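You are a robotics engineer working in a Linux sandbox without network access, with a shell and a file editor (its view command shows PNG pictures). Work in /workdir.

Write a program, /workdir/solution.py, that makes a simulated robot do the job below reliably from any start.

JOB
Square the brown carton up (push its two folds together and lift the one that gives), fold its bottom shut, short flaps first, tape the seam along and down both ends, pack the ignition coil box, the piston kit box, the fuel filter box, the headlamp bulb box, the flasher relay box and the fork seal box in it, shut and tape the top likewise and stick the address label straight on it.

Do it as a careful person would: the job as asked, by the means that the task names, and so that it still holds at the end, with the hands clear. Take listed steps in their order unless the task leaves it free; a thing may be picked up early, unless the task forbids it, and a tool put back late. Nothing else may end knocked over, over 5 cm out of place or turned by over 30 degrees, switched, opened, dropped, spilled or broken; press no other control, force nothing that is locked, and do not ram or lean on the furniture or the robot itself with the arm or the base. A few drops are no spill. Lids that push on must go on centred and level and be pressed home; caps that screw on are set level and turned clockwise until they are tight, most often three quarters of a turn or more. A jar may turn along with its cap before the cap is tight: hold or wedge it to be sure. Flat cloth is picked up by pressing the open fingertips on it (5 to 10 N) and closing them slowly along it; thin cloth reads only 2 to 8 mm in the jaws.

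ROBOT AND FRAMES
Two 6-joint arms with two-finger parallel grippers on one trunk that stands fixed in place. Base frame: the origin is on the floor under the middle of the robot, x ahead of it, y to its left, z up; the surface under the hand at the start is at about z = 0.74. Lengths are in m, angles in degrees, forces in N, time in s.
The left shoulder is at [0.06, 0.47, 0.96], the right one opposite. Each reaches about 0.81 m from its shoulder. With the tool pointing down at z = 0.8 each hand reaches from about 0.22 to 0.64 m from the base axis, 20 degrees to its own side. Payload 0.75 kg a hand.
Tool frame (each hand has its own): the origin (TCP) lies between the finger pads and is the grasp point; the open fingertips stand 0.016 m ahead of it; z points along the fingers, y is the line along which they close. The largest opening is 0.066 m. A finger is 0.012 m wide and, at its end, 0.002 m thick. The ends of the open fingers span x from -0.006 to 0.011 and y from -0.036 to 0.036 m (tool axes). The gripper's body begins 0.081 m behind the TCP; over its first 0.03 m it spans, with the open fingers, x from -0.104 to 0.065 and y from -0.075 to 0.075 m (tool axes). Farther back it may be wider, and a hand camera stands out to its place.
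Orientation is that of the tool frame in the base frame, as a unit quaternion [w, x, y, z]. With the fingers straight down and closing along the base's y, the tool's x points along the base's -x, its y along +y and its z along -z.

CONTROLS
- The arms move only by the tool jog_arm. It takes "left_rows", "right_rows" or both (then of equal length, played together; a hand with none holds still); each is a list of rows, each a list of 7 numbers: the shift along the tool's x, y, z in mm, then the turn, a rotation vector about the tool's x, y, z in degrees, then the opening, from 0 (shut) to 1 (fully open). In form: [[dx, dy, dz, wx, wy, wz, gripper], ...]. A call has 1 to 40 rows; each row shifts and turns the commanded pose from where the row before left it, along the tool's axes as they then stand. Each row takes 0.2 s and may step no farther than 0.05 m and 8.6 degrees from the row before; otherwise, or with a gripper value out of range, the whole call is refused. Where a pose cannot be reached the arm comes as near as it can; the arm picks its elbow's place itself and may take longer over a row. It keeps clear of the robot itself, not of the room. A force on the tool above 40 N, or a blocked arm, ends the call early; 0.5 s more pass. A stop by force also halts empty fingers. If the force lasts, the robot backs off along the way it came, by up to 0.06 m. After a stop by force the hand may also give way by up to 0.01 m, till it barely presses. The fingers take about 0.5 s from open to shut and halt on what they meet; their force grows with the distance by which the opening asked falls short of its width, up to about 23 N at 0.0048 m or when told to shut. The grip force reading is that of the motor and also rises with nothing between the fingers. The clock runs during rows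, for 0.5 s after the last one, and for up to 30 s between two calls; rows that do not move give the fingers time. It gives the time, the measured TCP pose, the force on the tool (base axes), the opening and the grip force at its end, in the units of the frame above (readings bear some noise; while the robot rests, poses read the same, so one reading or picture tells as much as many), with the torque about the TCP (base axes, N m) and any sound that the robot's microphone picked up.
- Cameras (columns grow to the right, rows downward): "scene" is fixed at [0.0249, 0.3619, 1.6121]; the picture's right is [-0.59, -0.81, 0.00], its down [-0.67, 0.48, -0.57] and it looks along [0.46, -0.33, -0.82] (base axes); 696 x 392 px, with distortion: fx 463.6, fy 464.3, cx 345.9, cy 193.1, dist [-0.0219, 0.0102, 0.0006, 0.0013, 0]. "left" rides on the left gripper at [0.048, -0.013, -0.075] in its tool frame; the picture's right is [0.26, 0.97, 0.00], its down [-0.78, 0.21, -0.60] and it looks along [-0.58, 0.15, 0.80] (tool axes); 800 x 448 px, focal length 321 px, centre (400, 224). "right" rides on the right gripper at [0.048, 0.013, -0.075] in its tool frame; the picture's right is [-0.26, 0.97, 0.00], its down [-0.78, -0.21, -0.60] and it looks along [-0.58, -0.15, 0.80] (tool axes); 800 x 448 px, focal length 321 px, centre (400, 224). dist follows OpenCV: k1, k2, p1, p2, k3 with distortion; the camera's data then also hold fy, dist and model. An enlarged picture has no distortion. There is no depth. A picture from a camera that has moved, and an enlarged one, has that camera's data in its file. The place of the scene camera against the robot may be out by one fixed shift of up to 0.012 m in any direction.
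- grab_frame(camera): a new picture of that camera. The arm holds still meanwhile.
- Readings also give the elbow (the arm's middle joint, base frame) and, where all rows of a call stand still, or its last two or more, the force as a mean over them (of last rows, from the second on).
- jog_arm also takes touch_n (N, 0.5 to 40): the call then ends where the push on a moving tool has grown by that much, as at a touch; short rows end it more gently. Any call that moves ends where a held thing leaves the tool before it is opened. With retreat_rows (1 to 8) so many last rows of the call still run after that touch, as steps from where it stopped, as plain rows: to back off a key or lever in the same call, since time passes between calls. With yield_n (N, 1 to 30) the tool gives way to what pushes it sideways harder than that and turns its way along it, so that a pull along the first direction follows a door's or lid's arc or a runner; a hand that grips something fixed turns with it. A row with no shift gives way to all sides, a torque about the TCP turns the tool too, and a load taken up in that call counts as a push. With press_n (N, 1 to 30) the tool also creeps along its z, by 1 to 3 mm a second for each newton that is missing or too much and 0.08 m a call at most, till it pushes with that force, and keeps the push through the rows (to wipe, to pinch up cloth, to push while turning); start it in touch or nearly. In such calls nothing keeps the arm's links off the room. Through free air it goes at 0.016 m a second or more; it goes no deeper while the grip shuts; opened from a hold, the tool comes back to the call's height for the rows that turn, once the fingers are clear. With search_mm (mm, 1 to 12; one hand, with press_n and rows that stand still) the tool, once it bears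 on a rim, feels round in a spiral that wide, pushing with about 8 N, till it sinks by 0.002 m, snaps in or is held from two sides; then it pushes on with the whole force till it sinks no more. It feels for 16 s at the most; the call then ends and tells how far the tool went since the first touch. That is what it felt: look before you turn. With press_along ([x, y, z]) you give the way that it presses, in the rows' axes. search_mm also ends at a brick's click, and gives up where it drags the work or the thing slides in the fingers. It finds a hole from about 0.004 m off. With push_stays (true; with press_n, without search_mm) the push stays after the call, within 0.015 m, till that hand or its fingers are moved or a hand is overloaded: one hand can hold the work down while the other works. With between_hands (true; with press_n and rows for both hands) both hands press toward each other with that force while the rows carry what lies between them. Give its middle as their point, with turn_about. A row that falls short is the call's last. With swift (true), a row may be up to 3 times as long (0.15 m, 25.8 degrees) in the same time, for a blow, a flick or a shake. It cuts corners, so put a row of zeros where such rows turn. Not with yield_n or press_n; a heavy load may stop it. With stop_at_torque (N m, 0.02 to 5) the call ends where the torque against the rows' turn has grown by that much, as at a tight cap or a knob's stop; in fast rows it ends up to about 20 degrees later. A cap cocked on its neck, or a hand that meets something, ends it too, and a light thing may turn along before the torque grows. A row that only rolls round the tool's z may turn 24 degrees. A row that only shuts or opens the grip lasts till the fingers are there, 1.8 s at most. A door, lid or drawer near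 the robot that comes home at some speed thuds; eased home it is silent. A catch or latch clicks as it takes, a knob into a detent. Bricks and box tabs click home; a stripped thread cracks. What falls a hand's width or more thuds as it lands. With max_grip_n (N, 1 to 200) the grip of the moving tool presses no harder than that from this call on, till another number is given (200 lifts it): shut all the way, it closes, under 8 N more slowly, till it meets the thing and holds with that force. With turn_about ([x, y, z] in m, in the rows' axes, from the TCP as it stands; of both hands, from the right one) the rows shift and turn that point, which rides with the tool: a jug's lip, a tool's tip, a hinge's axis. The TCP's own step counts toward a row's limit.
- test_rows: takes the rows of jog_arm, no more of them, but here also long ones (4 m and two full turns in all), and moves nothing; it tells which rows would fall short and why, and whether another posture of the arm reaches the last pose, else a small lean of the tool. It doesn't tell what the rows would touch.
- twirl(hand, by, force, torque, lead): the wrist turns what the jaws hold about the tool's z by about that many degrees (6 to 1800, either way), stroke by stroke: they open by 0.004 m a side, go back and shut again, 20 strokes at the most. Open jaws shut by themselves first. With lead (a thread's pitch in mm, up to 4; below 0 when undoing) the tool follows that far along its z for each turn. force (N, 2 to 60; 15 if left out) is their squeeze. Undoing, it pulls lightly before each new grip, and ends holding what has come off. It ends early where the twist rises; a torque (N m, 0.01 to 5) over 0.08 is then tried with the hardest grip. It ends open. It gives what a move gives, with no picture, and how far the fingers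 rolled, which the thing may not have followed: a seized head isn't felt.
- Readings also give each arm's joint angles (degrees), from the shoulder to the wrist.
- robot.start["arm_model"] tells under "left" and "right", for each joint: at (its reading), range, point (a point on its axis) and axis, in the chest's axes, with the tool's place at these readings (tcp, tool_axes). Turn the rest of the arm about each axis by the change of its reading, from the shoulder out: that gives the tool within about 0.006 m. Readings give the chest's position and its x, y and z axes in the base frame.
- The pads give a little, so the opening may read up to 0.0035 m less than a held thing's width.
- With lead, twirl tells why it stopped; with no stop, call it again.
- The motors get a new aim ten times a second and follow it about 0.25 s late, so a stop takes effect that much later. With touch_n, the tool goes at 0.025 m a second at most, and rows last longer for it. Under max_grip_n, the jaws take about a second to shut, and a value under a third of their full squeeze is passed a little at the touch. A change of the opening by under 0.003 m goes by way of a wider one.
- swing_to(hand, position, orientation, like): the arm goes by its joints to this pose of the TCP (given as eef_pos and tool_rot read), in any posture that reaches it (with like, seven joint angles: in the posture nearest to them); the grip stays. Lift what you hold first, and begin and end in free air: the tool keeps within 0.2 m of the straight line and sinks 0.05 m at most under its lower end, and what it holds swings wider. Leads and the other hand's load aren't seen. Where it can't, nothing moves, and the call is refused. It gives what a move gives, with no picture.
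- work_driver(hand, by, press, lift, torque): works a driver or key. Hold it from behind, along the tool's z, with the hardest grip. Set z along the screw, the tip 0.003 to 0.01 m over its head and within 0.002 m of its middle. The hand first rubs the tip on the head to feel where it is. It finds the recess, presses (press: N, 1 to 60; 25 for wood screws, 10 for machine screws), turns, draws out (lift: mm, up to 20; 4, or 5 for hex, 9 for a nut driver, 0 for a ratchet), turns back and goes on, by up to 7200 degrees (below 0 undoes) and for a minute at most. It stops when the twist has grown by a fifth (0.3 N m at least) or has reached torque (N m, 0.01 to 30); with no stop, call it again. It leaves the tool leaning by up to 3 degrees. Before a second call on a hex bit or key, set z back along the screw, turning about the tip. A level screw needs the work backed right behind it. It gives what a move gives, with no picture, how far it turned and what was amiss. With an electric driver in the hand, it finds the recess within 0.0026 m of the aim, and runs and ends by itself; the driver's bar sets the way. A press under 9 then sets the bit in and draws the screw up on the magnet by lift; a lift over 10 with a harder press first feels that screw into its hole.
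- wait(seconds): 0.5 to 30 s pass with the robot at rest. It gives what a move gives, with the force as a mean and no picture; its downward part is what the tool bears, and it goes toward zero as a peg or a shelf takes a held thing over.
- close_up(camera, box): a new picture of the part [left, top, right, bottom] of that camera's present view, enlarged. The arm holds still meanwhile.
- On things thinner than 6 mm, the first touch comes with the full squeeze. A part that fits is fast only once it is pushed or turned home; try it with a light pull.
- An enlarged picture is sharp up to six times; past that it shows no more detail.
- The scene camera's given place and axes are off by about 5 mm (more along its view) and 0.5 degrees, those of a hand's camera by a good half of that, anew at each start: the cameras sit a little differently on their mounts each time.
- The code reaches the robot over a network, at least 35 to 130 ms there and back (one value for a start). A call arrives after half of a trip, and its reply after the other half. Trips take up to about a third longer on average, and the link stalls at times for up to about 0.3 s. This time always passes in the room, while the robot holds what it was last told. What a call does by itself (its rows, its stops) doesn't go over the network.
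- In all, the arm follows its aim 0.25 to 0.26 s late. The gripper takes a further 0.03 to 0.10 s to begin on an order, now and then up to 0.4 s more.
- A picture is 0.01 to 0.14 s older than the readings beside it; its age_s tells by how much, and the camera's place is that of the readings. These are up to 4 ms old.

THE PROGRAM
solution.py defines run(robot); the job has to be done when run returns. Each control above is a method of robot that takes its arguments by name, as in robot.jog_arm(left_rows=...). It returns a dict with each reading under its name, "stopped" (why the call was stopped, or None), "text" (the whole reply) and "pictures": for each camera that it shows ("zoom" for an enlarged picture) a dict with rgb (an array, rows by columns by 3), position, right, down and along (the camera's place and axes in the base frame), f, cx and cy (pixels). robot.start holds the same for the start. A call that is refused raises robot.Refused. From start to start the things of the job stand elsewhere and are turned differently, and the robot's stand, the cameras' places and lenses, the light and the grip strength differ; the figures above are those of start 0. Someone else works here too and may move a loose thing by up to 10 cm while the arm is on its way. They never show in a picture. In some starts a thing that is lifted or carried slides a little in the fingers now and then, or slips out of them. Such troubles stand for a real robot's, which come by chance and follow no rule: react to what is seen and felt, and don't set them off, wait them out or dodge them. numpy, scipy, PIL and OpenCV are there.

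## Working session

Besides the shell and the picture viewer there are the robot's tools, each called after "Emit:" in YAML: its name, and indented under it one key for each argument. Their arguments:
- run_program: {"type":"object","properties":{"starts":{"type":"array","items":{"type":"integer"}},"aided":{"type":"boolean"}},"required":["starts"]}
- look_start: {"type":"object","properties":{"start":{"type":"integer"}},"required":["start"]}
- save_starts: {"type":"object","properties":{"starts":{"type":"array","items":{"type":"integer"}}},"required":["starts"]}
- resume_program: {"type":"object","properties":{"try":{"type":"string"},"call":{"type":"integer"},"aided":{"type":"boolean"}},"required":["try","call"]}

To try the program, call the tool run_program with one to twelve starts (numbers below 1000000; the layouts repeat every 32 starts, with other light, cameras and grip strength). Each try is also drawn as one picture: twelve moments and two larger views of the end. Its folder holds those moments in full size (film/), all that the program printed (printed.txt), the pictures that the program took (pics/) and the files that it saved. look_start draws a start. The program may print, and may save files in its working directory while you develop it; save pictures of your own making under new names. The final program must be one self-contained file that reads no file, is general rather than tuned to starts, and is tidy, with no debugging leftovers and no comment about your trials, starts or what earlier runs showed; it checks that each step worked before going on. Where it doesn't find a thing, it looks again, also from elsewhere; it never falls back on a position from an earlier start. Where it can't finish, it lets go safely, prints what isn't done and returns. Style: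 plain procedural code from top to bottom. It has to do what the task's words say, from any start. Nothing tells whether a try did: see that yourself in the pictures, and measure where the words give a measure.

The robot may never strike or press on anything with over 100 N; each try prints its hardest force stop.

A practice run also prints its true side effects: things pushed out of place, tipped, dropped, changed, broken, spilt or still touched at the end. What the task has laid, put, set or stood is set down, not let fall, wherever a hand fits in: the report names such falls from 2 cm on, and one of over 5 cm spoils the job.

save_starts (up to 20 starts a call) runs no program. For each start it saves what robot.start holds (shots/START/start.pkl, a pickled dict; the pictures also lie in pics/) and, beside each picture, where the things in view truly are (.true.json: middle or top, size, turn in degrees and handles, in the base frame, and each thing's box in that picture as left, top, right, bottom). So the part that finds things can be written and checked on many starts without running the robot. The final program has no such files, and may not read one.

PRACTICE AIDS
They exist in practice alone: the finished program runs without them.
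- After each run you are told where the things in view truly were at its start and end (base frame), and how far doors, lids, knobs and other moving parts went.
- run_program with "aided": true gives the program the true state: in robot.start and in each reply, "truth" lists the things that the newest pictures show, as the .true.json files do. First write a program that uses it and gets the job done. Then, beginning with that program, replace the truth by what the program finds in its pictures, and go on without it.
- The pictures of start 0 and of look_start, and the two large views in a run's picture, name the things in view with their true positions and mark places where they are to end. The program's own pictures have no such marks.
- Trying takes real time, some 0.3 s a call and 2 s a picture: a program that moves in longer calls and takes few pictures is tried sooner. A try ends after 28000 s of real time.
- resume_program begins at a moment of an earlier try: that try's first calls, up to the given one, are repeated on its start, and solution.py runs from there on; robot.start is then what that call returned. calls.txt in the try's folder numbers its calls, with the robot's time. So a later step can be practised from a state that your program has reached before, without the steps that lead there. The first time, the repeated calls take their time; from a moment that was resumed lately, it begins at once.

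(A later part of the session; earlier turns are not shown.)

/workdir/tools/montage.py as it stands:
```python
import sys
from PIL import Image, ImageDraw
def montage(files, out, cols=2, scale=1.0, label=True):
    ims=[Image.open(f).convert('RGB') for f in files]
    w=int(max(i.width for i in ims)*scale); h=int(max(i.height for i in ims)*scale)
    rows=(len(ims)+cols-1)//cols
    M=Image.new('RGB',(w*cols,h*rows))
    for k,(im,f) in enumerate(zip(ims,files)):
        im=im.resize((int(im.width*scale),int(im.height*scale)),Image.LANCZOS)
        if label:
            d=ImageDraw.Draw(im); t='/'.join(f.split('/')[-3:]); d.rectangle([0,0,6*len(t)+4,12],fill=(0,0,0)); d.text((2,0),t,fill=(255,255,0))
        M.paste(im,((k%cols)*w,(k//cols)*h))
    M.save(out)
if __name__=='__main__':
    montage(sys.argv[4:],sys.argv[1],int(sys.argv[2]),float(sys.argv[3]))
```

```bash
cd /workdir && cat exp/lib0.py exp/lib1.py exp/lib2.py exp/lib3.py exp/e28.py exp/e29.py tools/mk.sh tools/m.sh tools/out.sh
```

```text
sind = lambda a: np.sin(np.radians(a))
cosd = lambda a: np.cos(np.radians(a))
def frame():
    T = truth(); c = T.get('brown carton')
    if c is None:
        t = T.get('front bottom flap')
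        c = S['seen']['brown carton']
    yaw = np.radians(c['yaw']); u = A(np.cos(yaw), np.sin(yaw), 0)
    return A(*c['centre'][:2], 0.74), u, np.cross(EZ, u)
def slide(goal, yaw=-90):
    c, u, v = frame(); g = A(*goal, 0.74); ug = A(cosd(yaw), sind(yaw), 0); vg = np.cross(EZ, ug)
    R = tool([0.35, 0, -1], [-1, 0, 0])
    at = lambda c, u, v, z: dict(left=tip_pose(c - u * 0.05 - v * 0.03 + EZ * z, R), right=tip_pose(c + u * 0.19 - v * 0.03 + EZ * (z + 0.003), R))
    move(**at(c, u, v, 0.04)); move(**at(c, u, v, 0.006), speed=0.04)
    d = g - c; d = d + unit(d) * 0.006
    move(**at(c + d, ug, vg, 0.006), speed=0.06)
    move(**{h: (aimed(h)[0] + EZ * 0.08, R) for h in HANDS}, speed=0.1)
    if MOCK(): S['robot'].truth[0]['centre'][:2] = goal; S['robot'].truth[0]['yaw'] = yaw
    move(left=(A(0.36, 0.25, 0.9), DOWN))
    snap(); carton_state()
def arc(P, u, v, vr, lean=22):
    RR = tool(-u * sind(lean) - EZ * cosd(lean), -v); side = int(np.sign(RR[:, 1] @ u))
    return lambda a, z: tip_pose(P(a, vr, z), RR, side)
def cs():
    T = truth(); c = T.get('brown carton'); w = [180 - t['now'] if 'back' in n else t['now'] for n, t in T.items() if 'wall' in n and 'now' in t]
    return 'c%s th%s' % (c and (c['centre'], c['yaw'], c['tilt']), w[:1])
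def st(tag, hands=HANDS):
    r = S['reply']
    note(tag, ' '.join('%s e%s F%s' % (h[0], np.round((pose(h)[0] - aimed(h)[0]) * 1e3).astype(int), np.round(r[h + '_force']).astype(int)) for h in hands), cs())
HL, HW, HH, FLAP, BOARD = 0.11, 0.075, 0.0505, 0.075, 0.0035
def panels(o, K, flaps, th=90):
    """boxes of the carton; K columns U,V,N; flaps {(end, side): degrees inward}; end -1 bottom; side 'r','l','f','b'"""
    U, V, N = K.T; out = {}
    d = U * cosd(th) + N * sind(th); m = -U * sind(th) + N * cosd(th); f = o - N * HW
    walls = {'f': (f, U, N, HL), 'b': (f + d * 2 * HW, U, -N, HL), 'r': (f + U * HL + d * HW, d, m, HW), 'l': (f - U * HL + d * HW, d, -m, HW)}
    for s, (c, a, inw, half) in walls.items():
        out['wall' + s] = (c, np.column_stack([a, V, inw]), A(half, HH, 0.002))
        for e in (-1, 1):
            g = flaps.get((e, s), 0); b = V * e * cosd(g) + inw * sind(g)
            out['flap%s%+d' % (s, e)] = (c + V * e * HH + b * FLAP / 2, np.column_stack([a, b, np.cross(a, b)]), A(half - 0.004, FLAP / 2, 0.002))
    return out
def obst(*a, skip=(), **k):
    S['solids'] = list(panels(*a, **k).values()) if a else []
    if MOCK(): S['robot'].obst = {n: b for n, b in panels(*a, **k).items() if n not in skip} if a else {}
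def flaps_now():
    T = truth()
    return {''.join(w[0] for w in n.split()[:2]): t['now'] for n, t in T.items() if 'now' in t and ('flap' in n or 'wall' in n)}
def rep(tag, hands=HANDS):
    r = S['reply']; T = truth(); c = T.get('brown carton')
    note(tag, ' '.join('%s e%s a%s F%s w%.0f' % (h[0], np.round((pose(h)[0] - aimed(h)[0]) * 1e3).astype(int), np.round(np.degrees(logrot(pose(h)[1] @ aimed(h)[1].T))).astype(int), np.round(felt(h)[:3]).astype(int), r[h + '_grip_width'] * 1e3) for h in hands),
         c and (c['centre'], c['yaw'], c['tilt']), ' '.join('%s%d' % kv for kv in flaps_now().items() if abs(kv[1]) > 1))
def tip(p, R, opening=0):
    return (p - R @ [0.0025, 0, 0.016], R, opening)
def open_tube():
    slide([0.48, {3: 0.015, 5: 0.035, 0: 0.045, 1: 0.03}[S['k']]])
    c, u, v = frame(); u0, extra = 0.022, 0.006
    P = lambda a, b, z: c + u * a + v * b + EZ * z
    RP = tool(v * sind(48) - EZ * cosd(48), u); low = -np.sign(RP[2, 1])
    H = lambda a, b, z: (P(a, b, z) - RP @ [0.0025, 0.002 * low, 0.016], RP, 0)
    F = arc(P, u, v, -0.108)
    swing(left=H(u0, -0.135, 0.06)[:2], right=F(0.268, 0.1))
    move(left=H(u0, -0.135, 0.025), right=F(0.268, 0.03)); move(left=H(u0, -0.135, 0.008), right=F(0.268, -0.002), speed=0.04); settle('left'); z0 = (pose('right')[0] - aimed('right')[0])[2] - 0.002; note('table', z0); F0 = F; F = lambda a, z: F0(a, z + z0); move(right=F(0.268, 0.003), speed=0.02)
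    move(left=H(u0, -0.122, 0.007), speed=0.02)
    move(left=[H(u0, -0.121, 0.002), H(u0, -0.119, 0.0), H(u0 - 0.002, -0.120, -0.005)], speed=0.02); snap(); st('pressed')
    c, u, v = frame(); H0 = aimed('left')
    move(right=F(0.256 - extra, 0.003), speed=0.02)
    A_ = lambda a: F(0.11 + 0.148 * cosd(a) - extra, 0.002 + 0.148 * sind(a - 2) - 0.012 * sind(a))
    move(right=[A_(a) for a in (6, 10, 15)], speed=0.03); st('lift')
    move(left=[(H0[0] + v * 0.012, H0[1]), (H0[0] + v * 0.008 - u * 0.03 - EZ * 0.005, H0[1])], speed=0.02); st('along')
    B_ = lambda a: arc(P, u, v, -0.108 + 0.03 * min(1, max(0, (a - 40) / 50)), 22 + 0.2 * (a - 15))(0.11 + 0.148 * cosd(a) - extra * cosd(a) + 0.003 * sind(a) - 0.015 * sind(a) * cosd(a), 0.002 + 0.148 * sind(a - 2) - 0.015 * sind(a))
    move(right=[B_(a) for a in range(20, 91, 5)], speed=0.06)
    move(left=(H0[0] + v * 0.008 - u * 0.02 - EZ * 0.006, H0[1]), speed=0.03)
    move(right=[B_(a) for a in np.linspace(90, 138, 10)], speed=0.08); take_reply(S['robot'].wait(seconds=6)); snap(); rep('sheared')
    move(right=[B_(a) for a in np.linspace(138, 88, 7)], speed=0.1)
    p, R = aimed('right'); move(right=[(p + u * 0.06 + EZ * 0.003, R), (p + u * 0.1 + EZ * 0.02, R)], speed=0.1)
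    p, R = aimed('left'); move(left=[(p - v * 0.003 + EZ * 0.02, R), (p - v * 0.04 + EZ * 0.06, R), (p - v * 0.05 - u * 0.2 + EZ * 0.18, R)], speed=0.1)
    if MOCK(): S['robot'].truth.append(dict(name='brown carton back wall', now=115))
    snap(); rep('open')
def seam_frame(yaw):
    d = A(cosd(yaw), sind(yaw), 0); return np.column_stack([-d, -EZ, np.cross(d, EZ)])
def stand(goal, yaw, gam=0):
    snap(); c, u, v = frame(); th = 180 - truth()['back wall']['now']
    K0 = np.column_stack([u, v, EZ]); o0 = c + EZ * 0.002 + (u * cosd(th) + EZ * sind(th)) * 0.074
    obst(c + EZ * HW, K0, {}, th=th, skip=['flapb-1'])
    g = A(cosd(th) * 0.074, -HH - FLAP + 0.022, sind(th) * 0.074); G = tool([-sind(gam), cosd(gam), 0], [cosd(gam), sind(gam), 0])
    hold = lambda o, K, back=0: (o + K @ (g - G[:, 2] * back), K @ G)
    p, R = aimed('right'); move(right=(p - v * 0.15 + EZ * 0.05, R))
    K1 = seam_frame(yaw); o1 = A(*goal, TABLE + HH + FLAP)
    Km = rz(-0.5) @ rotvec(u * -np.pi * 0.42) @ K0; om = A(0.40, -0.03, TABLE + 0.17)
    carry = [hold(o0 + EZ * 0.04, K0), hold(A(0.46, -0.01, TABLE + 0.17), rotvec(u * -np.pi / 6) @ K0), hold(om, Km), hold(o1 + EZ * 0.03, K1)]
    swing(right=[hold(o0 + EZ * 0.035, K0, 0.085)] + carry); rep("before"); move(right=hold(o0, K0, 0.05)); move(right=(*hold(o0, K0), 0.8), speed=0.08); rep("around"); grip(right=0, rows=4); rep('pinch'); obst()
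    move(right=carry, speed=0.12); snap(); rep('carried')
    move(right=hold(o1 - EZ * 0.003, K1), speed=0.04); rep('down'); grip(right=0.5); move(right=hold(o1, K1, 0.07), speed=0.1); snap(at=o1, half=0.25); rep('stood')
    return o1, K1, th
def leaning(hand, p, extra, lean, x):
    to = unit((p - SHOULDER[hand]) * [1, 1, 0])
    return tool(-EZ + to * np.tan(np.radians(lean)) + extra, x)
def up(w, z): return (w[0] + EZ * z, *w[1:])
def short_flaps(o, K, top=125, r=0.05):
    U, V, N = K.T; rim = o + EZ * (HH - 0.003)
    side = {'left': 1, 'right': -1}
    def pad(h, g, tilt, width, out=0.0):
        lean = 16 - 9 * np.clip((g - 30) / 60, 0, 1); s = side[h]; R = rotvec(np.cross(EZ, -U * s) * np.radians(tilt)) @ tool(-EZ * cosd(lean) + N * s * sind(lean), -N * s)
        p = rim + U * s * (HL - 0.0015 - r * sind(g) + (0.0035 + out) * cosd(g)) + EZ * (r * cosd(g) + 0.0035 * sind(g)) + N * s * 0.012
        return p - R @ [0.0025, np.sign(R[:, 1] @ U) * s * width / 2, 0.016], R, width / MAX_OPENING
    def pinch(h, g=0, opening=0): return (*pad(h, g, g, BOARD)[:2], opening)
    obst(o - U * cosd(73) * HW, K, {}, th=73, skip=['flapr-1', 'flapl-1'])
    for h in HANDS[::-1]: swing(**{h: [up(pinch(h, 0, 1), 0.045), pad(h, top, 0, 0.04)]})
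    move(**{h: [pinch(h, 0, 1)] for h in HANDS}, speed=0.08); rep('around')
    grip(left=0, right=0, rows=5); snap(at=o, half=0.25); rep('pinched')
    obst(o, K, {}, skip=['flapr-1', 'flapl-1'])
    def fold(h, holder):
        hold = {holder: aimed(holder)} if holder else {}
        force_through(**{h: [pinch(h, 8), pinch(h, 15), pad(h, 19, 12, 0.018), pad(h, 24, 6, 0.03), pad(h, 30, 0, 0.04)]}, **hold); snap(); rep('fold 30')
        for g in (55, 80, 105, top):
            force_through(**{h: [pad(h, g - 12, 0, 0.04), pad(h, g, 0, 0.04)]}, **hold); rep('fold %d' % g)
        take_reply(S['robot'].wait(seconds=5)); snap(at=o, half=0.25)
        move(**{h: up(pad(h, 100, 0, 0.04), 0.085)}, **hold, speed=0.08); snap(); rep('released')
    fold('left', 'right')
    RB = tool(-U * sind(40) - EZ * cosd(40), U); B = lambda out, z: tip(rim + U * (HL + out) + EZ * z, RB, 1)
    move(left=[B(0.03, 0.09), B(0.03, -0.015), B(0.007, -0.015)], speed=0.1); rep('braced')
    fold('right', None)
    move(left=[B(0.04, -0.01), B(0.04, 0.1)])
    swing(left=(A(0.3, 0.25, 1.05), DOWN), right=(A(0.3, -0.25, 1.05), DOWN)); snap(at=o, half=0.25); rep('end')
def carton_pose(up=-1):
    c = truth().get('brown carton') or S['seen']['brown carton']
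    U = A(cosd(c['yaw']), sind(c['yaw']), 0); V = EZ * up; N = np.cross(U, V)
    return A(*c['centre']) + N * (HW + 0.002), np.column_stack([U, V, N])
def touch(p, n, R, opening=0):
    return tip(p + n * (0.006 * abs(n @ R[:, 0]) + 0.002 * abs(n @ R[:, 1])), R, opening)
def push(forces, speed=0.04, **goals):
    return move(**goals, speed=speed, bias={h: effort(h, goals[h][-1] if isinstance(goals[h], list) else goals[h], *(f if isinstance(f, tuple) else (f,))) for h, f in forces.items()})
def on_flap(o, K, h, g, over, pitch, lift=0.0, shift=0.0):
    U, V, N = K.T; inward = N if h == 'left' else -N
    uu, skew = (0.05, 20) if h == 'left' else (-0.035, -22)
    R = tool((inward * cosd(skew) - U * sind(skew)) * cosd(pitch) - EZ * sind(pitch), -EZ)
    p = o + EZ * (HH + lift) + U * uu + inward * (shift - HW) + rotvec(np.cross(EZ, inward) * np.radians(g)) @ (EZ * (FLAP + min(over, 0)) - inward * BOARD)
    a = max(over, 0)
    return p - R @ [0.0085 + 0.194 * a, 0, 0.016 - a], R, 0
def holding(o, K, skew, pitch, opening, at, roll=0):
    U, V, N = K.T
    R = tool((N * cosd(skew) - U * sind(skew)) * cosd(pitch) - EZ * sind(pitch), -EZ) @ rz(np.radians(-roll))
    return o + EZ * (HH + BOARD) + U * 0.062 + N * at - R @ [0.0085, opening * MAX_OPENING / 2, 0.016], R, opening
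def long_flaps(o, K):
    U, V, N = K.T; rim = o + EZ * HH
    RW = tool(-N * cosd(72) - EZ * sind(72), -EZ); W = lambda z: tip(rim + N * 0.028 + EZ * z, RW, 1)
    F = lambda *a, **k: on_flap(o, K, *a, **k)
    obst(o, K, {(-1, 'r'): 70, (-1, 'l'): 70})
    swing(right=W(0.05), left=[F('left', 0, 0.03, 0, 0.02), F('left', 90, -0.012, 30)])
    obst(o, K, {}, skip=['flapr-1', 'flapl-1', 'flapf-1'])
    move(right=W(0.03), left=F('left', 0, 0.03, 0, 0.002), speed=0.1); push({'right': -EZ * 5}, right=W(-0.008)); snap(); rep('shorts down')
    def press(h, steps):
        inward = N if h == 'left' else -N
        for g, over, pitch, force in steps:
            push({h: -EZ * force + inward * 2 * (g < 80)}, 0.06, **{h: F(h, g, over, pitch)}); snap(); rep('%s %d' % (h, g))
    first = [(0, 0.022, 0, 7), (15, 0.022, 0, 11), (30, 0.022, 0, 12), (45, 0.018, 3, 10), (62, 0.008, 12, 8)]
    last = [(75, -0.006, 22, 9), (90, -0.016, 28, 15)]
    press('left', first + last)
    grip(right=0.4); move(right=(W(0.06)[0] + N * 0.01 - U * 0.01, RW), speed=0.1); obst(o, K, {(-1, 'r'): 90, (-1, 'l'): 90, (-1, 'f'): 90}, skip=['flapf-1']); rep('out')
    swing(right=[F('right', 0, 0.03, 0, 0.02), F('right', 90, -0.012, 30)]); obst(); move(right=F('right', 0, 0.03, 0, 0.002), speed=0.06)
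    press('right', first + last)
    push({'left': -EZ * 12}, 0.1, left=[holding(o, K, 45, 38, 0, -0.018), holding(o, K, 70, 50, 0.6, -0.02, 12)]); push({'left': -EZ * 22}, left=holding(o, K, 70, 50, 0.6, -0.02)); rep('across')
    move(right=F('right', 90, -0.02, 30, 0.08), speed=0.1); snap(at=o, half=0.25); rep('held')
def tape(o, K, leg=0.05, wall=5, press=9):
    U, V, N = K.T; top = o + EZ * (HH + BOARD); E, RR = HL + BOARD, 0.012
    def gun(p, t):
        f = -EZ * cosd(t) - U * sind(t); w = -U * cosd(t) + EZ * sind(t)
        R = np.column_stack([f, w, np.cross(f, w)]) @ S['gun'][1].T
        return p - R @ S['gun'][0], R
    def go(u, z, a, t, force, off=0.0, tag='', speed=0.04):
        n = U * sind(a) + EZ * cosd(a); p = top + U * u + EZ * z + n * (RR + off)
        ok = push({'right': (-n * force, p)}, speed, right=gun(p, t))
        if tag:
            snap(tag=tag.replace(' ', '_')); 'red tape gun' in truth() or snap('left', tag='L' + tag.replace(' ', '_')); r, G = gun_in_hand(); q, R = pose('right'); rep(tag)
            note('      roller off', ((q + R @ r - p) @ K * 1e3).round(), [k for k in truth() if 'tape' in k])
        return ok
    obst(o, K, {(-1, s): 90 for s in 'rlfb'}, skip=['flapf-1', 'flapb-1', 'flapr-1'])
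    swing(right=[gun(top - U * (E + 0.05) + EZ * 0.03, -20), gun(top, 0), gun(top + U * E, 55)], speed=0.7); snap(); S['gun'] = gun_in_hand()
    go(-E, -leg, -90, -20, 0, 0.02, speed=0.1); go(-E, -leg, -90, -20, 0, 0.002, 'near')
    go(-E, -leg, -90, -20, wall, 0, 'far wall'); go(-E, -0.005, -90, -15, wall, 0, 'far up')
    for a in (-70, -45, -20): go(-E, 0, a, -10, wall)
    go(-E + 0.02, 0, 0, -5, press, 0, 'on top'); go(-0.01, 0, 0, 0, press, 0, 'middle')
    push({'left': -EZ * 18}, 0.08, left=[holding(o, K, 60, 45, 0, -0.035, 8), holding(o, K, 15, 32, 0, -0.045)]); snap(); rep('aside')
    go(E - 0.03, 0, 0, 15, press, 0, 'near end'); go(E, 0, 0, 35, press)
    for a, t in ((30, 45), (60, 52), (90, 58)): go(E, 0, a, t, wall)
    go(E, -leg, 90, 58, wall, 0, 'near wall'); snap(at=top + U * E, half=0.15)
    go(E, -leg, 90, 40, wall, 0, 'tilt 40'); go(E, -leg, 90, 25, wall, 0.005, 'tilt 25'); go(E, -leg - 0.01, 90, 25, 0, 0.04, 'away'); snap(at=top + U * E, half=0.15)
def gun_pose():
    g = truth()['red tape gun']; h = A(*g['handles'][0]); yaw = np.radians(g['yaw'])
    return h, A(np.cos(yaw), np.sin(yaw), 0)
def gun_in_hand():
    g = truth().get('red tape gun')
    if MOCK() or g is None and 'gun' not in S: hh, d = A(-0.031, 0, -0.024), A(0.087, -0.018, 0.035)
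    elif g is None: return S['gun']
    else:
        h = A(*g['handles'][0]); p, R = pose('right'); d = R.T @ (A(*g['centre']) - h); hh = R.T @ (h - p)
    f0 = unit(d * [1, 0, 1]); w0 = -EY; a = np.arcsin((d @ w0) / np.linalg.norm(d)) - np.arctan2(0.018, 0.0935)
    f = f0 * np.cos(a) + w0 * np.sin(a); w = w0 * np.cos(a) - f0 * np.sin(a)
    S['inhand'] = 'hh%s incl %.0f pry %.0f' % ((hh * 1e3).round().astype(int), np.degrees(np.arctan2(f0[0], f0[2])), np.degrees(a))
    return hh + f * 0.235 - w * 0.033, np.column_stack([f, w, np.cross(f, w)])
def take_gun():
    x, y, a = {0: (0.333, -0.301, 3), 1: (0.364, -0.336, 7), 3: (0.33, -0.345, 0), 5: (0.319, -0.292, -6)}[S['k']]; h, f = A(x, y, 0.769), A(cosd(a), sind(a), 0); RG = tool(-EZ, f); g = h + f * 0.044 - EZ * 0.005
    swing(right=(g + EZ * 0.1, RG, 1)); move(right=(g, RG, 0.65), speed=0.1); grip(right=0, rows=5)
    move(right=(g + EZ * 0.15, RG), speed=0.08); snap(); 'red tape gun' in truth() or snap('right'); S['gun'] = gun_in_hand(); S['home'] = (g, RG); carry_gun()
def carry_gun():
    roller, G = S['gun']; S['weight']['right'] = (4.5, roller + G @ [-0.11, 0.045, 0])
    S['load']['right'] = np.array([(*(roller + G @ [a, b, 0]), r) for a, b, r in ((0, 0.005, 0.03), (-0.105, 0.062, 0.06), (-0.05, 0.02, 0.03), (-0.24, 0.04, 0.02), (-0.28, 0.04, 0.02))])
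def long_flaps(o, K, end=-1):
    U, V, N = K.T; rim = o + EZ * HH
    RW = tool(-N * cosd(72) - EZ * sind(72), -EZ); W = lambda z: tip(rim + N * 0.028 + EZ * z, RW, 1)
    F = lambda *a, **k: on_flap(o, K, *a, **k)
    obst(o, K, {(end, 'r'): 70, (end, 'l'): 70})
    swing(right=W(0.05), left=[F('left', 0, 0.03, 0, 0.02), F('left', 90, -0.012, 30), holding(o, K, 70, 50, 0.6, -0.02)])
    obst(o, K, {}, skip=['flap%s%+d' % (s, end) for s in 'rlf'])
    move(right=W(0.03), left=F('left', 0, 0.02, 0, 0.002), speed=0.1); push({'right': -EZ * 6}, right=W(-0.008)); snap(); rep('shorts down')
    def press(h, steps):
        inward = N if h == 'left' else -N
        for g, over, pitch, force in steps:
            push({h: -EZ * force + inward * 2 * (g < 70)}, 0.06, **{h: F(h, g, over, pitch)}); snap(); rep('%s %d' % (h, g))
    first = [(g, 0.018, pitch, force) for g, pitch, force in ((0, 0, 7), (15, 0, 11), (30, 0, 12), (45, 3, 10), (62, 14, 8))]
    press('left', first)
    move(left=[F('left', 45, 0.018, 3, 0.002), F('left', 25, 0.018, 0, 0.012), F('left', 10, 0.0, 20, 0.012, -0.012), F('left', 15, -0.017, 35)], speed=0.1); snap(); rep('let up')
    press('left', [(35, -0.017, 35, 3), (55, -0.017, 35, 5), (75, -0.017, 35, 7), (90, -0.017, 35, 13)])
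    grip(right=0.4); move(right=(W(0.06)[0] + N * 0.01 - U * 0.01, RW), speed=0.1); obst(o, K, {(end, s): 90 for s in 'rlf'}, skip=['flapf%+d' % end]); rep('out')
    swing(right=[F('right', 0, 0.03, 0, 0.02), F('right', 84, 0.018, 35)]); obst(); move(right=F('right', 0, 0.02, 0, 0.002), speed=0.06)
    press('right', first + [(74, 0.018, 26, 9), (84, 0.018, 36, 14)])
    H = holding(o, K, 70, 50, 0.6, -0.02)
    move(left=[F('left', 90, -0.017, 35, 0.02), up(H, 0.02), up(H, 0.006)], speed=0.1); snap(); rep('over'); push({'left': -EZ * 20}, left=H); rep('across')
    move(right=[up(F('right', 84, 0.018, 36), 0.02), F('right', 90, -0.02, 36, 0.08)], speed=0.1); snap(at=o, half=0.25); rep('held')
def gun_at(K, p, t):
    U = K[:, 0]; f = -EZ * cosd(t) - U * sind(t); w = -U * cosd(t) + EZ * sind(t)
    R = np.column_stack([f, w, np.cross(f, w)]) @ S['gun'][1].T
    return p - R @ S['gun'][0], R
def tape(o, K, leg=0.05, wall=2.5, press=5, end=-1):
    U, V, N = K.T; top = o + EZ * (HH + BOARD); E, RR = HL + 0.002, 0.012; B = np.column_stack([U, N, EZ])
    def go(u, z, t, fu=0, fz=0, tag='', speed=0.03):
        p = top + U * u + EZ * z
        push({'right': (U * fu - EZ * fz, p)}, speed, right=gun_at(K, p, t))
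        snap(at=top + U * u * 0.5 + EZ * 0.06, half=0.17, tag=tag); r, G = gun_in_hand(); q, R = pose('right'); c = truth().get('brown carton')
        note('u%.0f z%.0f t%d' % (u * 1e3, z * 1e3, t), 'true', ((q + R @ r - p) @ B * 1e3).round().astype(int), 'rigid', ((q + R @ S['gun'][0] - p) @ B * 1e3).round().astype(int), 'felt', (felt('right') @ B).round(1),
             S['inhand'], c and (c['centre'], c['yaw']), ' '.join('%s%d' % kv for kv in flaps_now().items() if 'w' not in kv[0]), tag)
        return (q + R @ S['gun'][0] - top) @ U
    obst(o, K, {(end, s): 90 for s in 'rlfb'}, skip=['flap%s%+d' % (s, end) for s in 'fbr'])
    swing(right=[gun_at(K, top - U * (E + 0.045) + EZ * 0.01, -12), gun_at(K, top, 0), gun_at(K, top + U * E, 55)], speed=0.7); snap(); S['gun'] = gun_in_hand()
    x = E + RR
    go(-x - 0.02, -leg, -25, speed=0.1); go(-x, -leg, -25); go(-x, -leg, -25, wall); go(-x, -0.012, -25, wall); go(-x, 0, -25, 1.5)
    go(-x + 0.004, 0.009, -25, 1.2); go(-E + 0.003, RR, -22, 0.7); go(-E + 0.01, RR, -20, 0.5, 2.5); go(-E + 0.03, RR, -15, 0.5, press); go(-0.04, RR, -5, 0.5, press); go(-0.005, RR, 0, 0.5, press, 'middle')
    H0, H1 = holding(o, K, 70, 50, 0.6, -0.02), holding(o, K, 10, 32, 0, -0.05)
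    move(left=[up(H0, 0.02), up(H1, 0.02), up(H1, 0.004)], speed=0.1); push({'left': -EZ * 15}, left=H1); snap(); rep('aside')
    go(0.05, RR, 20, 0.5, press); go(E - 0.02, RR, 40, 0.5, press); go(E, RR, 52, 0.5, 3)
    go(E + 0.009, 0.008, 55, 0, 1.5); go(x, 0, 57, -0.5, 1); go(x, -0.008, 58, -2, 0.5); go(x, -0.03, 58, -wall); go(x, -leg, 58, -wall, 0, 'near wall')
    for t in (50, 42, 34): go(x, -leg, t, -wall, 0, 'tilt')
    go(x + 0.02, -leg, 34, 0, 0, 'away'); go(x + 0.06, -leg, 34, 0, 0, 'away'); go(x + 0.06, 0.06, 20, 0, 0, 'away', speed=0.1); snap(at=top + U * E, half=0.15)
def stand(goal, yaw):
    snap(); c, u, v = frame(); T = truth(); th = 180 - T['back wall']['now'] if 'back wall' in T else T['right wall']['now']
    K0 = np.column_stack([u, v, EZ]); o0 = c + EZ * 0.002 + (u * cosd(th) + EZ * sind(th)) * 0.074
    obst(c + EZ * HW, K0, {}, th=th, skip=['flapb-1'])
    hold = lambda o, K, back=0: (o + K @ A(cosd(th) * 0.074, -HH - FLAP + 0.022 - back, sind(th) * 0.074), K @ tool(EY, EX))
    p, R = aimed('right'); move(right=(p - v * 0.15 + EZ * 0.05, R))
    K1 = seam_frame(yaw); o1 = A(*goal, TABLE + HH + FLAP)
    Km = rz(-0.5) @ rotvec(u * -np.pi * 0.42) @ K0
    carry = [hold(o0 + EZ * 0.04, K0), hold(A(0.45, -0.05, TABLE + 0.17), rotvec(u * -np.pi / 6) @ K0), hold(A(0.385, -0.07, TABLE + 0.17), Km), hold(o1 + EZ * 0.03, K1)]
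    swing(right=[hold(o0 + EZ * 0.035, K0, 0.085)] + carry); move(right=hold(o0, K0, 0.05)); move(right=(*hold(o0, K0), 0.8), speed=0.08); grip(right=0, rows=4); rep('pinch'); obst()
    move(right=carry, speed=0.12); move(right=hold(o1 - EZ * 0.002, K1), speed=0.04); rep('down'); grip(right=0.5); move(right=hold(o1, K1, 0.07), speed=0.1); snap(at=o1, half=0.25); rep('stood')
    return o1, K1
def short_flaps(end=-1, top=125, r=0.045):
    side = {'left': 1, 'right': -1}
    for h, b in (HANDS, HANDS[::-1]):
        snap(); o, K = carton_pose(end); U, V, N = K.T; rim = o + EZ * (HH - 0.003); s = side[h]
        def pad(g, shift=0.0):
            lean = 20 - 7 * np.clip((g - 30) / 60, 0, 1); R = rotvec(N * np.radians(12 * (s > 0))) @ tool(-EZ * cosd(lean) + N * s * sind(lean), -N * s)
            return tip(rim + U * (shift + s * (HL - 0.0015 - r * sind(g) + 0.0055 * cosd(g))) + EZ * (r * cosd(g) + 0.0035 * sind(g)) + N * s * 0.022 * np.clip(g / 60, 0.3, 1), R)
        def brace(out, z=-0.016):
            R = tool(-U * sind(38) - EZ * cosd(38), U) if s < 0 else rotvec(U * np.radians(-18)) @ tool(U * sind(33) - EZ * cosd(33), -U)
            return tip(rim - U * s * (HL + 0.006 + out) + EZ * z, R, 1)
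        obst(o, K, {(end, 'r'): 70 * (h == 'right')})
        swing(**{b: [brace(0.025, -0.008), brace(0)]}); swing(**{h: [pad(-20, s * 0.018), pad(top)]})
        obst(o, K, {}, skip=['flapr%+d' % end, 'flapl%+d' % end])
        move(**{h: pad(-20), b: brace(0)}, speed=0.08); snap(); rep('at')
        shift = 0.0
        for g in (0, 25, 50, 75, 100, top):
            f = (0.15 + 0.0006 * g) / r * (0.6 if g < 10 else 1)
            push({h: -(U * s * cosd(g) + EZ * sind(g)) * f, b: U * s * max(0, cosd(g)) * f * 0.8}, 0.05, **{h: [pad(g - 12, shift), pad(g, shift)], b: brace(0)}); snap(); rep('fold %d' % g)
            shift = (pose(b)[0] - aimed(b)[0]) @ U
        take_reply(S['robot'].wait(seconds=3)); snap(at=o, half=0.25)
        move(**{h: [pad(100, shift), up(pad(65, shift), 0.005), up(pad(30, shift + s * 0.02), 0.01)], b: [brace(0), brace(0.015), brace(0.025, -0.008)]}, speed=0.1); snap(); rep('released')
def run(robot):
    begin_known(robot); open_tube(); o, K = stand([0.395, -0.05], -38)
    if MOCK(): robot.truth[0].update(centre=list(o - K[:, 2] * 0.077), yaw=142)
    short_flaps(); o, K = carton_pose(); long_flaps(o, K)
    obst(o, K, {(-1, s): 90 for s in 'rlfb'}, skip=['flapf-1', 'flapb-1', 'flapr-1'])
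    take_gun(); snap(); tape(*carton_pose())
def run(robot):
    resume(robot, 3, 0, 0.5)
    short_flaps(); o, K = carton_pose(); long_flaps(o, K)
    obst(o, K, {(-1, s): 90 for s in 'rlfb'}, skip=['flapf-1', 'flapb-1', 'flapr-1'])
    take_gun(); snap(); tape(*carton_pose())
#!/bin/bash
cd /workdir; cat src/kin.py src/geom.py src/move.py src/dev.py "$@" > solution.py; python3 -c "import ast;ast.parse(open('solution.py').read())"
#!/bin/bash
for s in "$@"; do python3 /workdir/tools/mock.py $s 2>&1 | grep -E "WARN|mock ok|Error|test line" | awk '/^WARN/{k=$0; sub(/^WARN call [0-9]+ /,"",k); sub(/\|.*/,"",k); gsub(/[-0-9]/,"",k); if(seen[k]++>=2) next} {print}' | cut -c1-260; done
#!/bin/bash
cd /workdir; d=$(ls -d runs/$1* | tail -1); sed -e "s/, '[a-z][a-z]f': -\?0\.[0-9]//g; s/ w0\.06[56][0-9]*//g; s/'//g" $(ls $d/log.txt 2>/dev/null) $d/printed.txt | cut -c1-${2:-190}
```

```bash
cd /workdir && python3 tools/montage.py view/a.png 3 0.75 runs/053_start3/s5[048]*.jpg runs/053_start3/s6[0234679]*.jpg runs/053_start3/s70*.jpg && ls runs/053_start3/film && cat runs/053_start3/calls.txt | tail -5
```

```text
00_0s.png
01_57s.png
02_94s.png
03_107s.png
04_130s.png
05_150s.png
06_158s.png
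07_173s.png
08_178s.png
09_201s.png
10_221s.png
11_260s.png
194 257.8 s jog_arm
195 257.8 s close_up
196 259.8 s jog_arm
197 259.8 s close_up
198 259.9 s close_up
```

View /workdir/view/a.png

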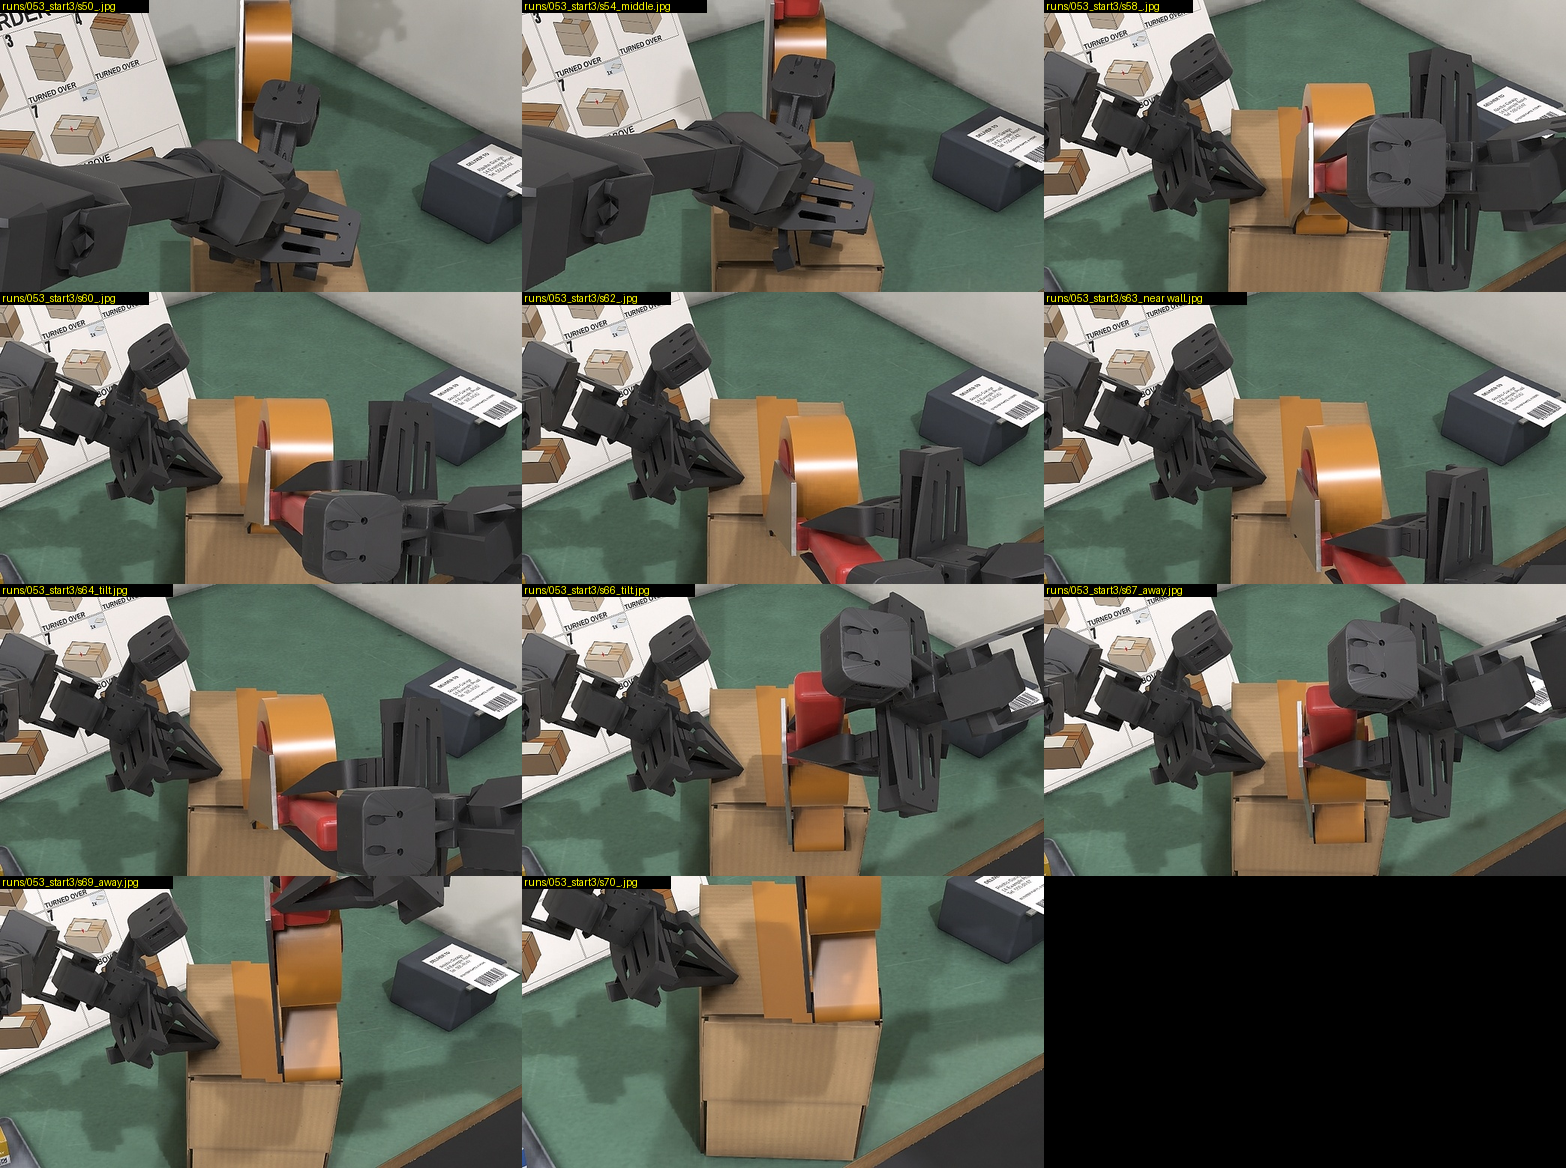

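```bash
cd /workdir && ls runs/026_start5 runs/027_start5 view; python3 - <<'E'
import pickle,cv2
for r in ('026','027'):
    v=pickle.load(open(f'runs/{r}_start5/views.pkl','rb'))
    print(type(v),len(v))
    x=v[0] if isinstance(v,list) else v
    print(type(x), x.keys() if hasattr(x,'keys') else [type(a) for a in x])
E
python3 tools/montage.py view/a.png 2 1.1 runs/053_start3/s6[236]*.jpg runs/053_start3/s70*.jpg
```

```text
runs/026_start5:
calls.txt
film
film.png
log.txt
pics
printed.txt
s01_.jpg
s02_.jpg
s03_.jpg
s04_.jpg
s05_.jpg
s06_.jpg
s07_.jpg
s08_.jpg
s09_.jpg
s10_.jpg
s11_.jpg
s12_.jpg
s13_.jpg
s14_.jpg
s15_.jpg
s16_.jpg
s17_.jpg
s18_.jpg
s19_.jpg
s20_.jpg
solution.py
views.pkl

runs/027_start5:
calls.txt
film
film.png
log.txt
pics
printed.txt
s01_.jpg
s02_.jpg
s03_.jpg
s04_.jpg
s05_.jpg
s06_.jpg
s07_.jpg
solution.py
views.pkl

view:
a.png
b.png
g0.png
g1.png
g2.png
mask.png
<class 'list'> 3
<class 'tuple'> [<class 'dict'>, <class 'numpy.ndarray'>, <class 'tuple'>, <class 'dict'>]
<class 'list'> 2
<class 'tuple'> [<class 'dict'>, <class 'numpy.ndarray'>, <class 'tuple'>, <class 'dict'>]
```

View /workdir/view/a.png

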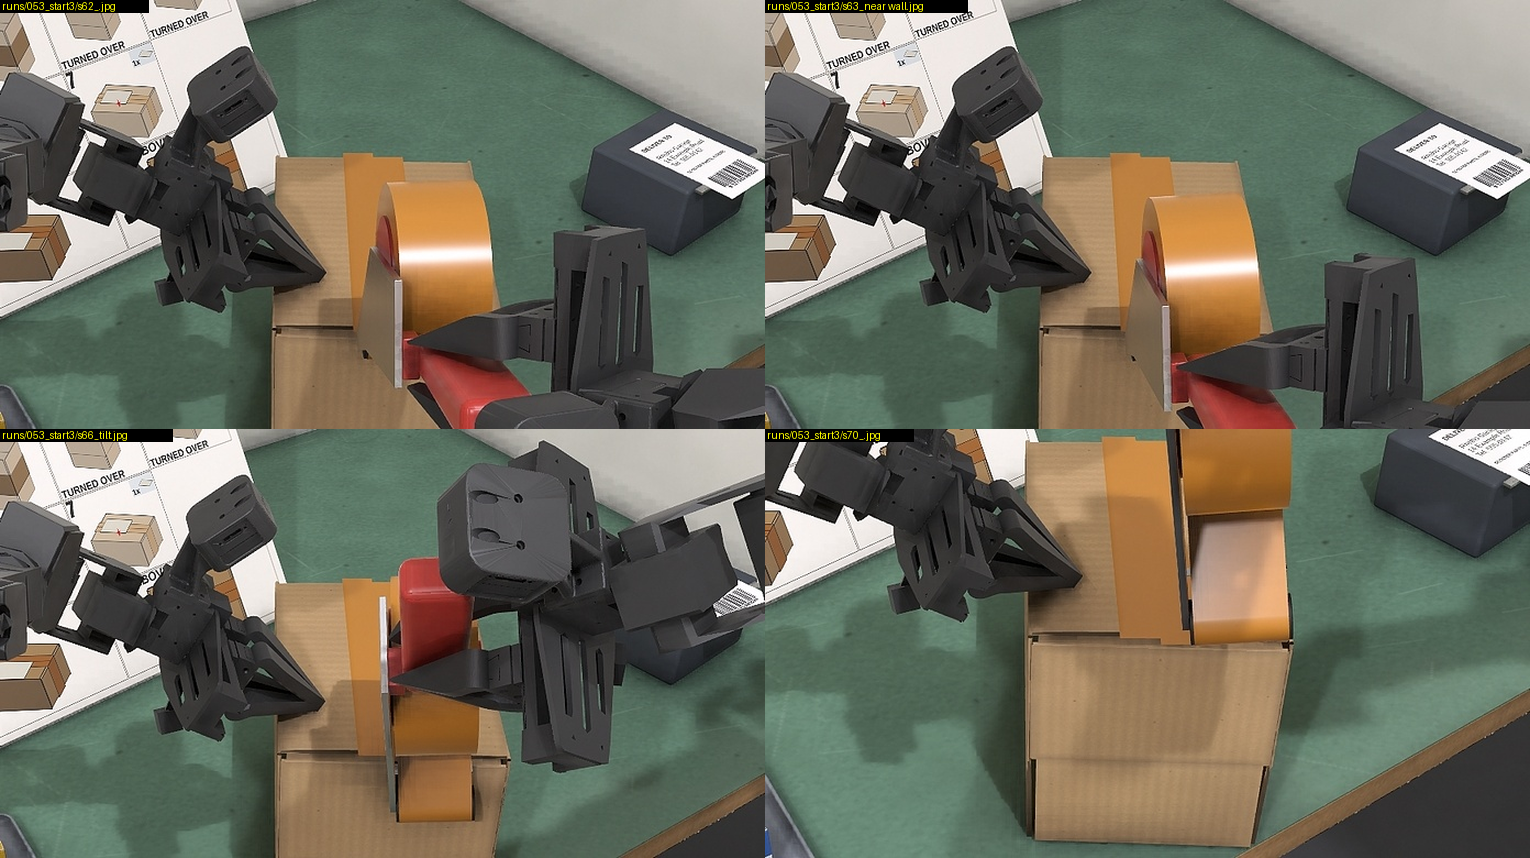

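View /workdir/view/g0.png

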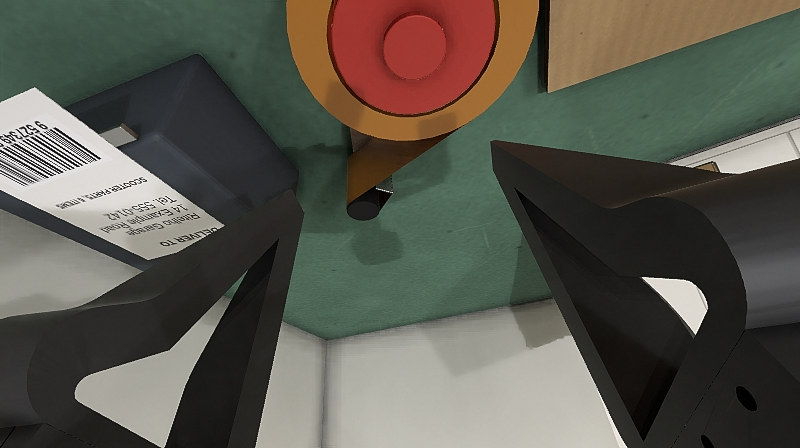

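```bash
cd /workdir && python3 tools/montage.py view/a.png 3 0.65 runs/026_start5/s0[1-6]*.jpg runs/027_start5/s0[1-6]*.jpg
```

```text
(no output)
```

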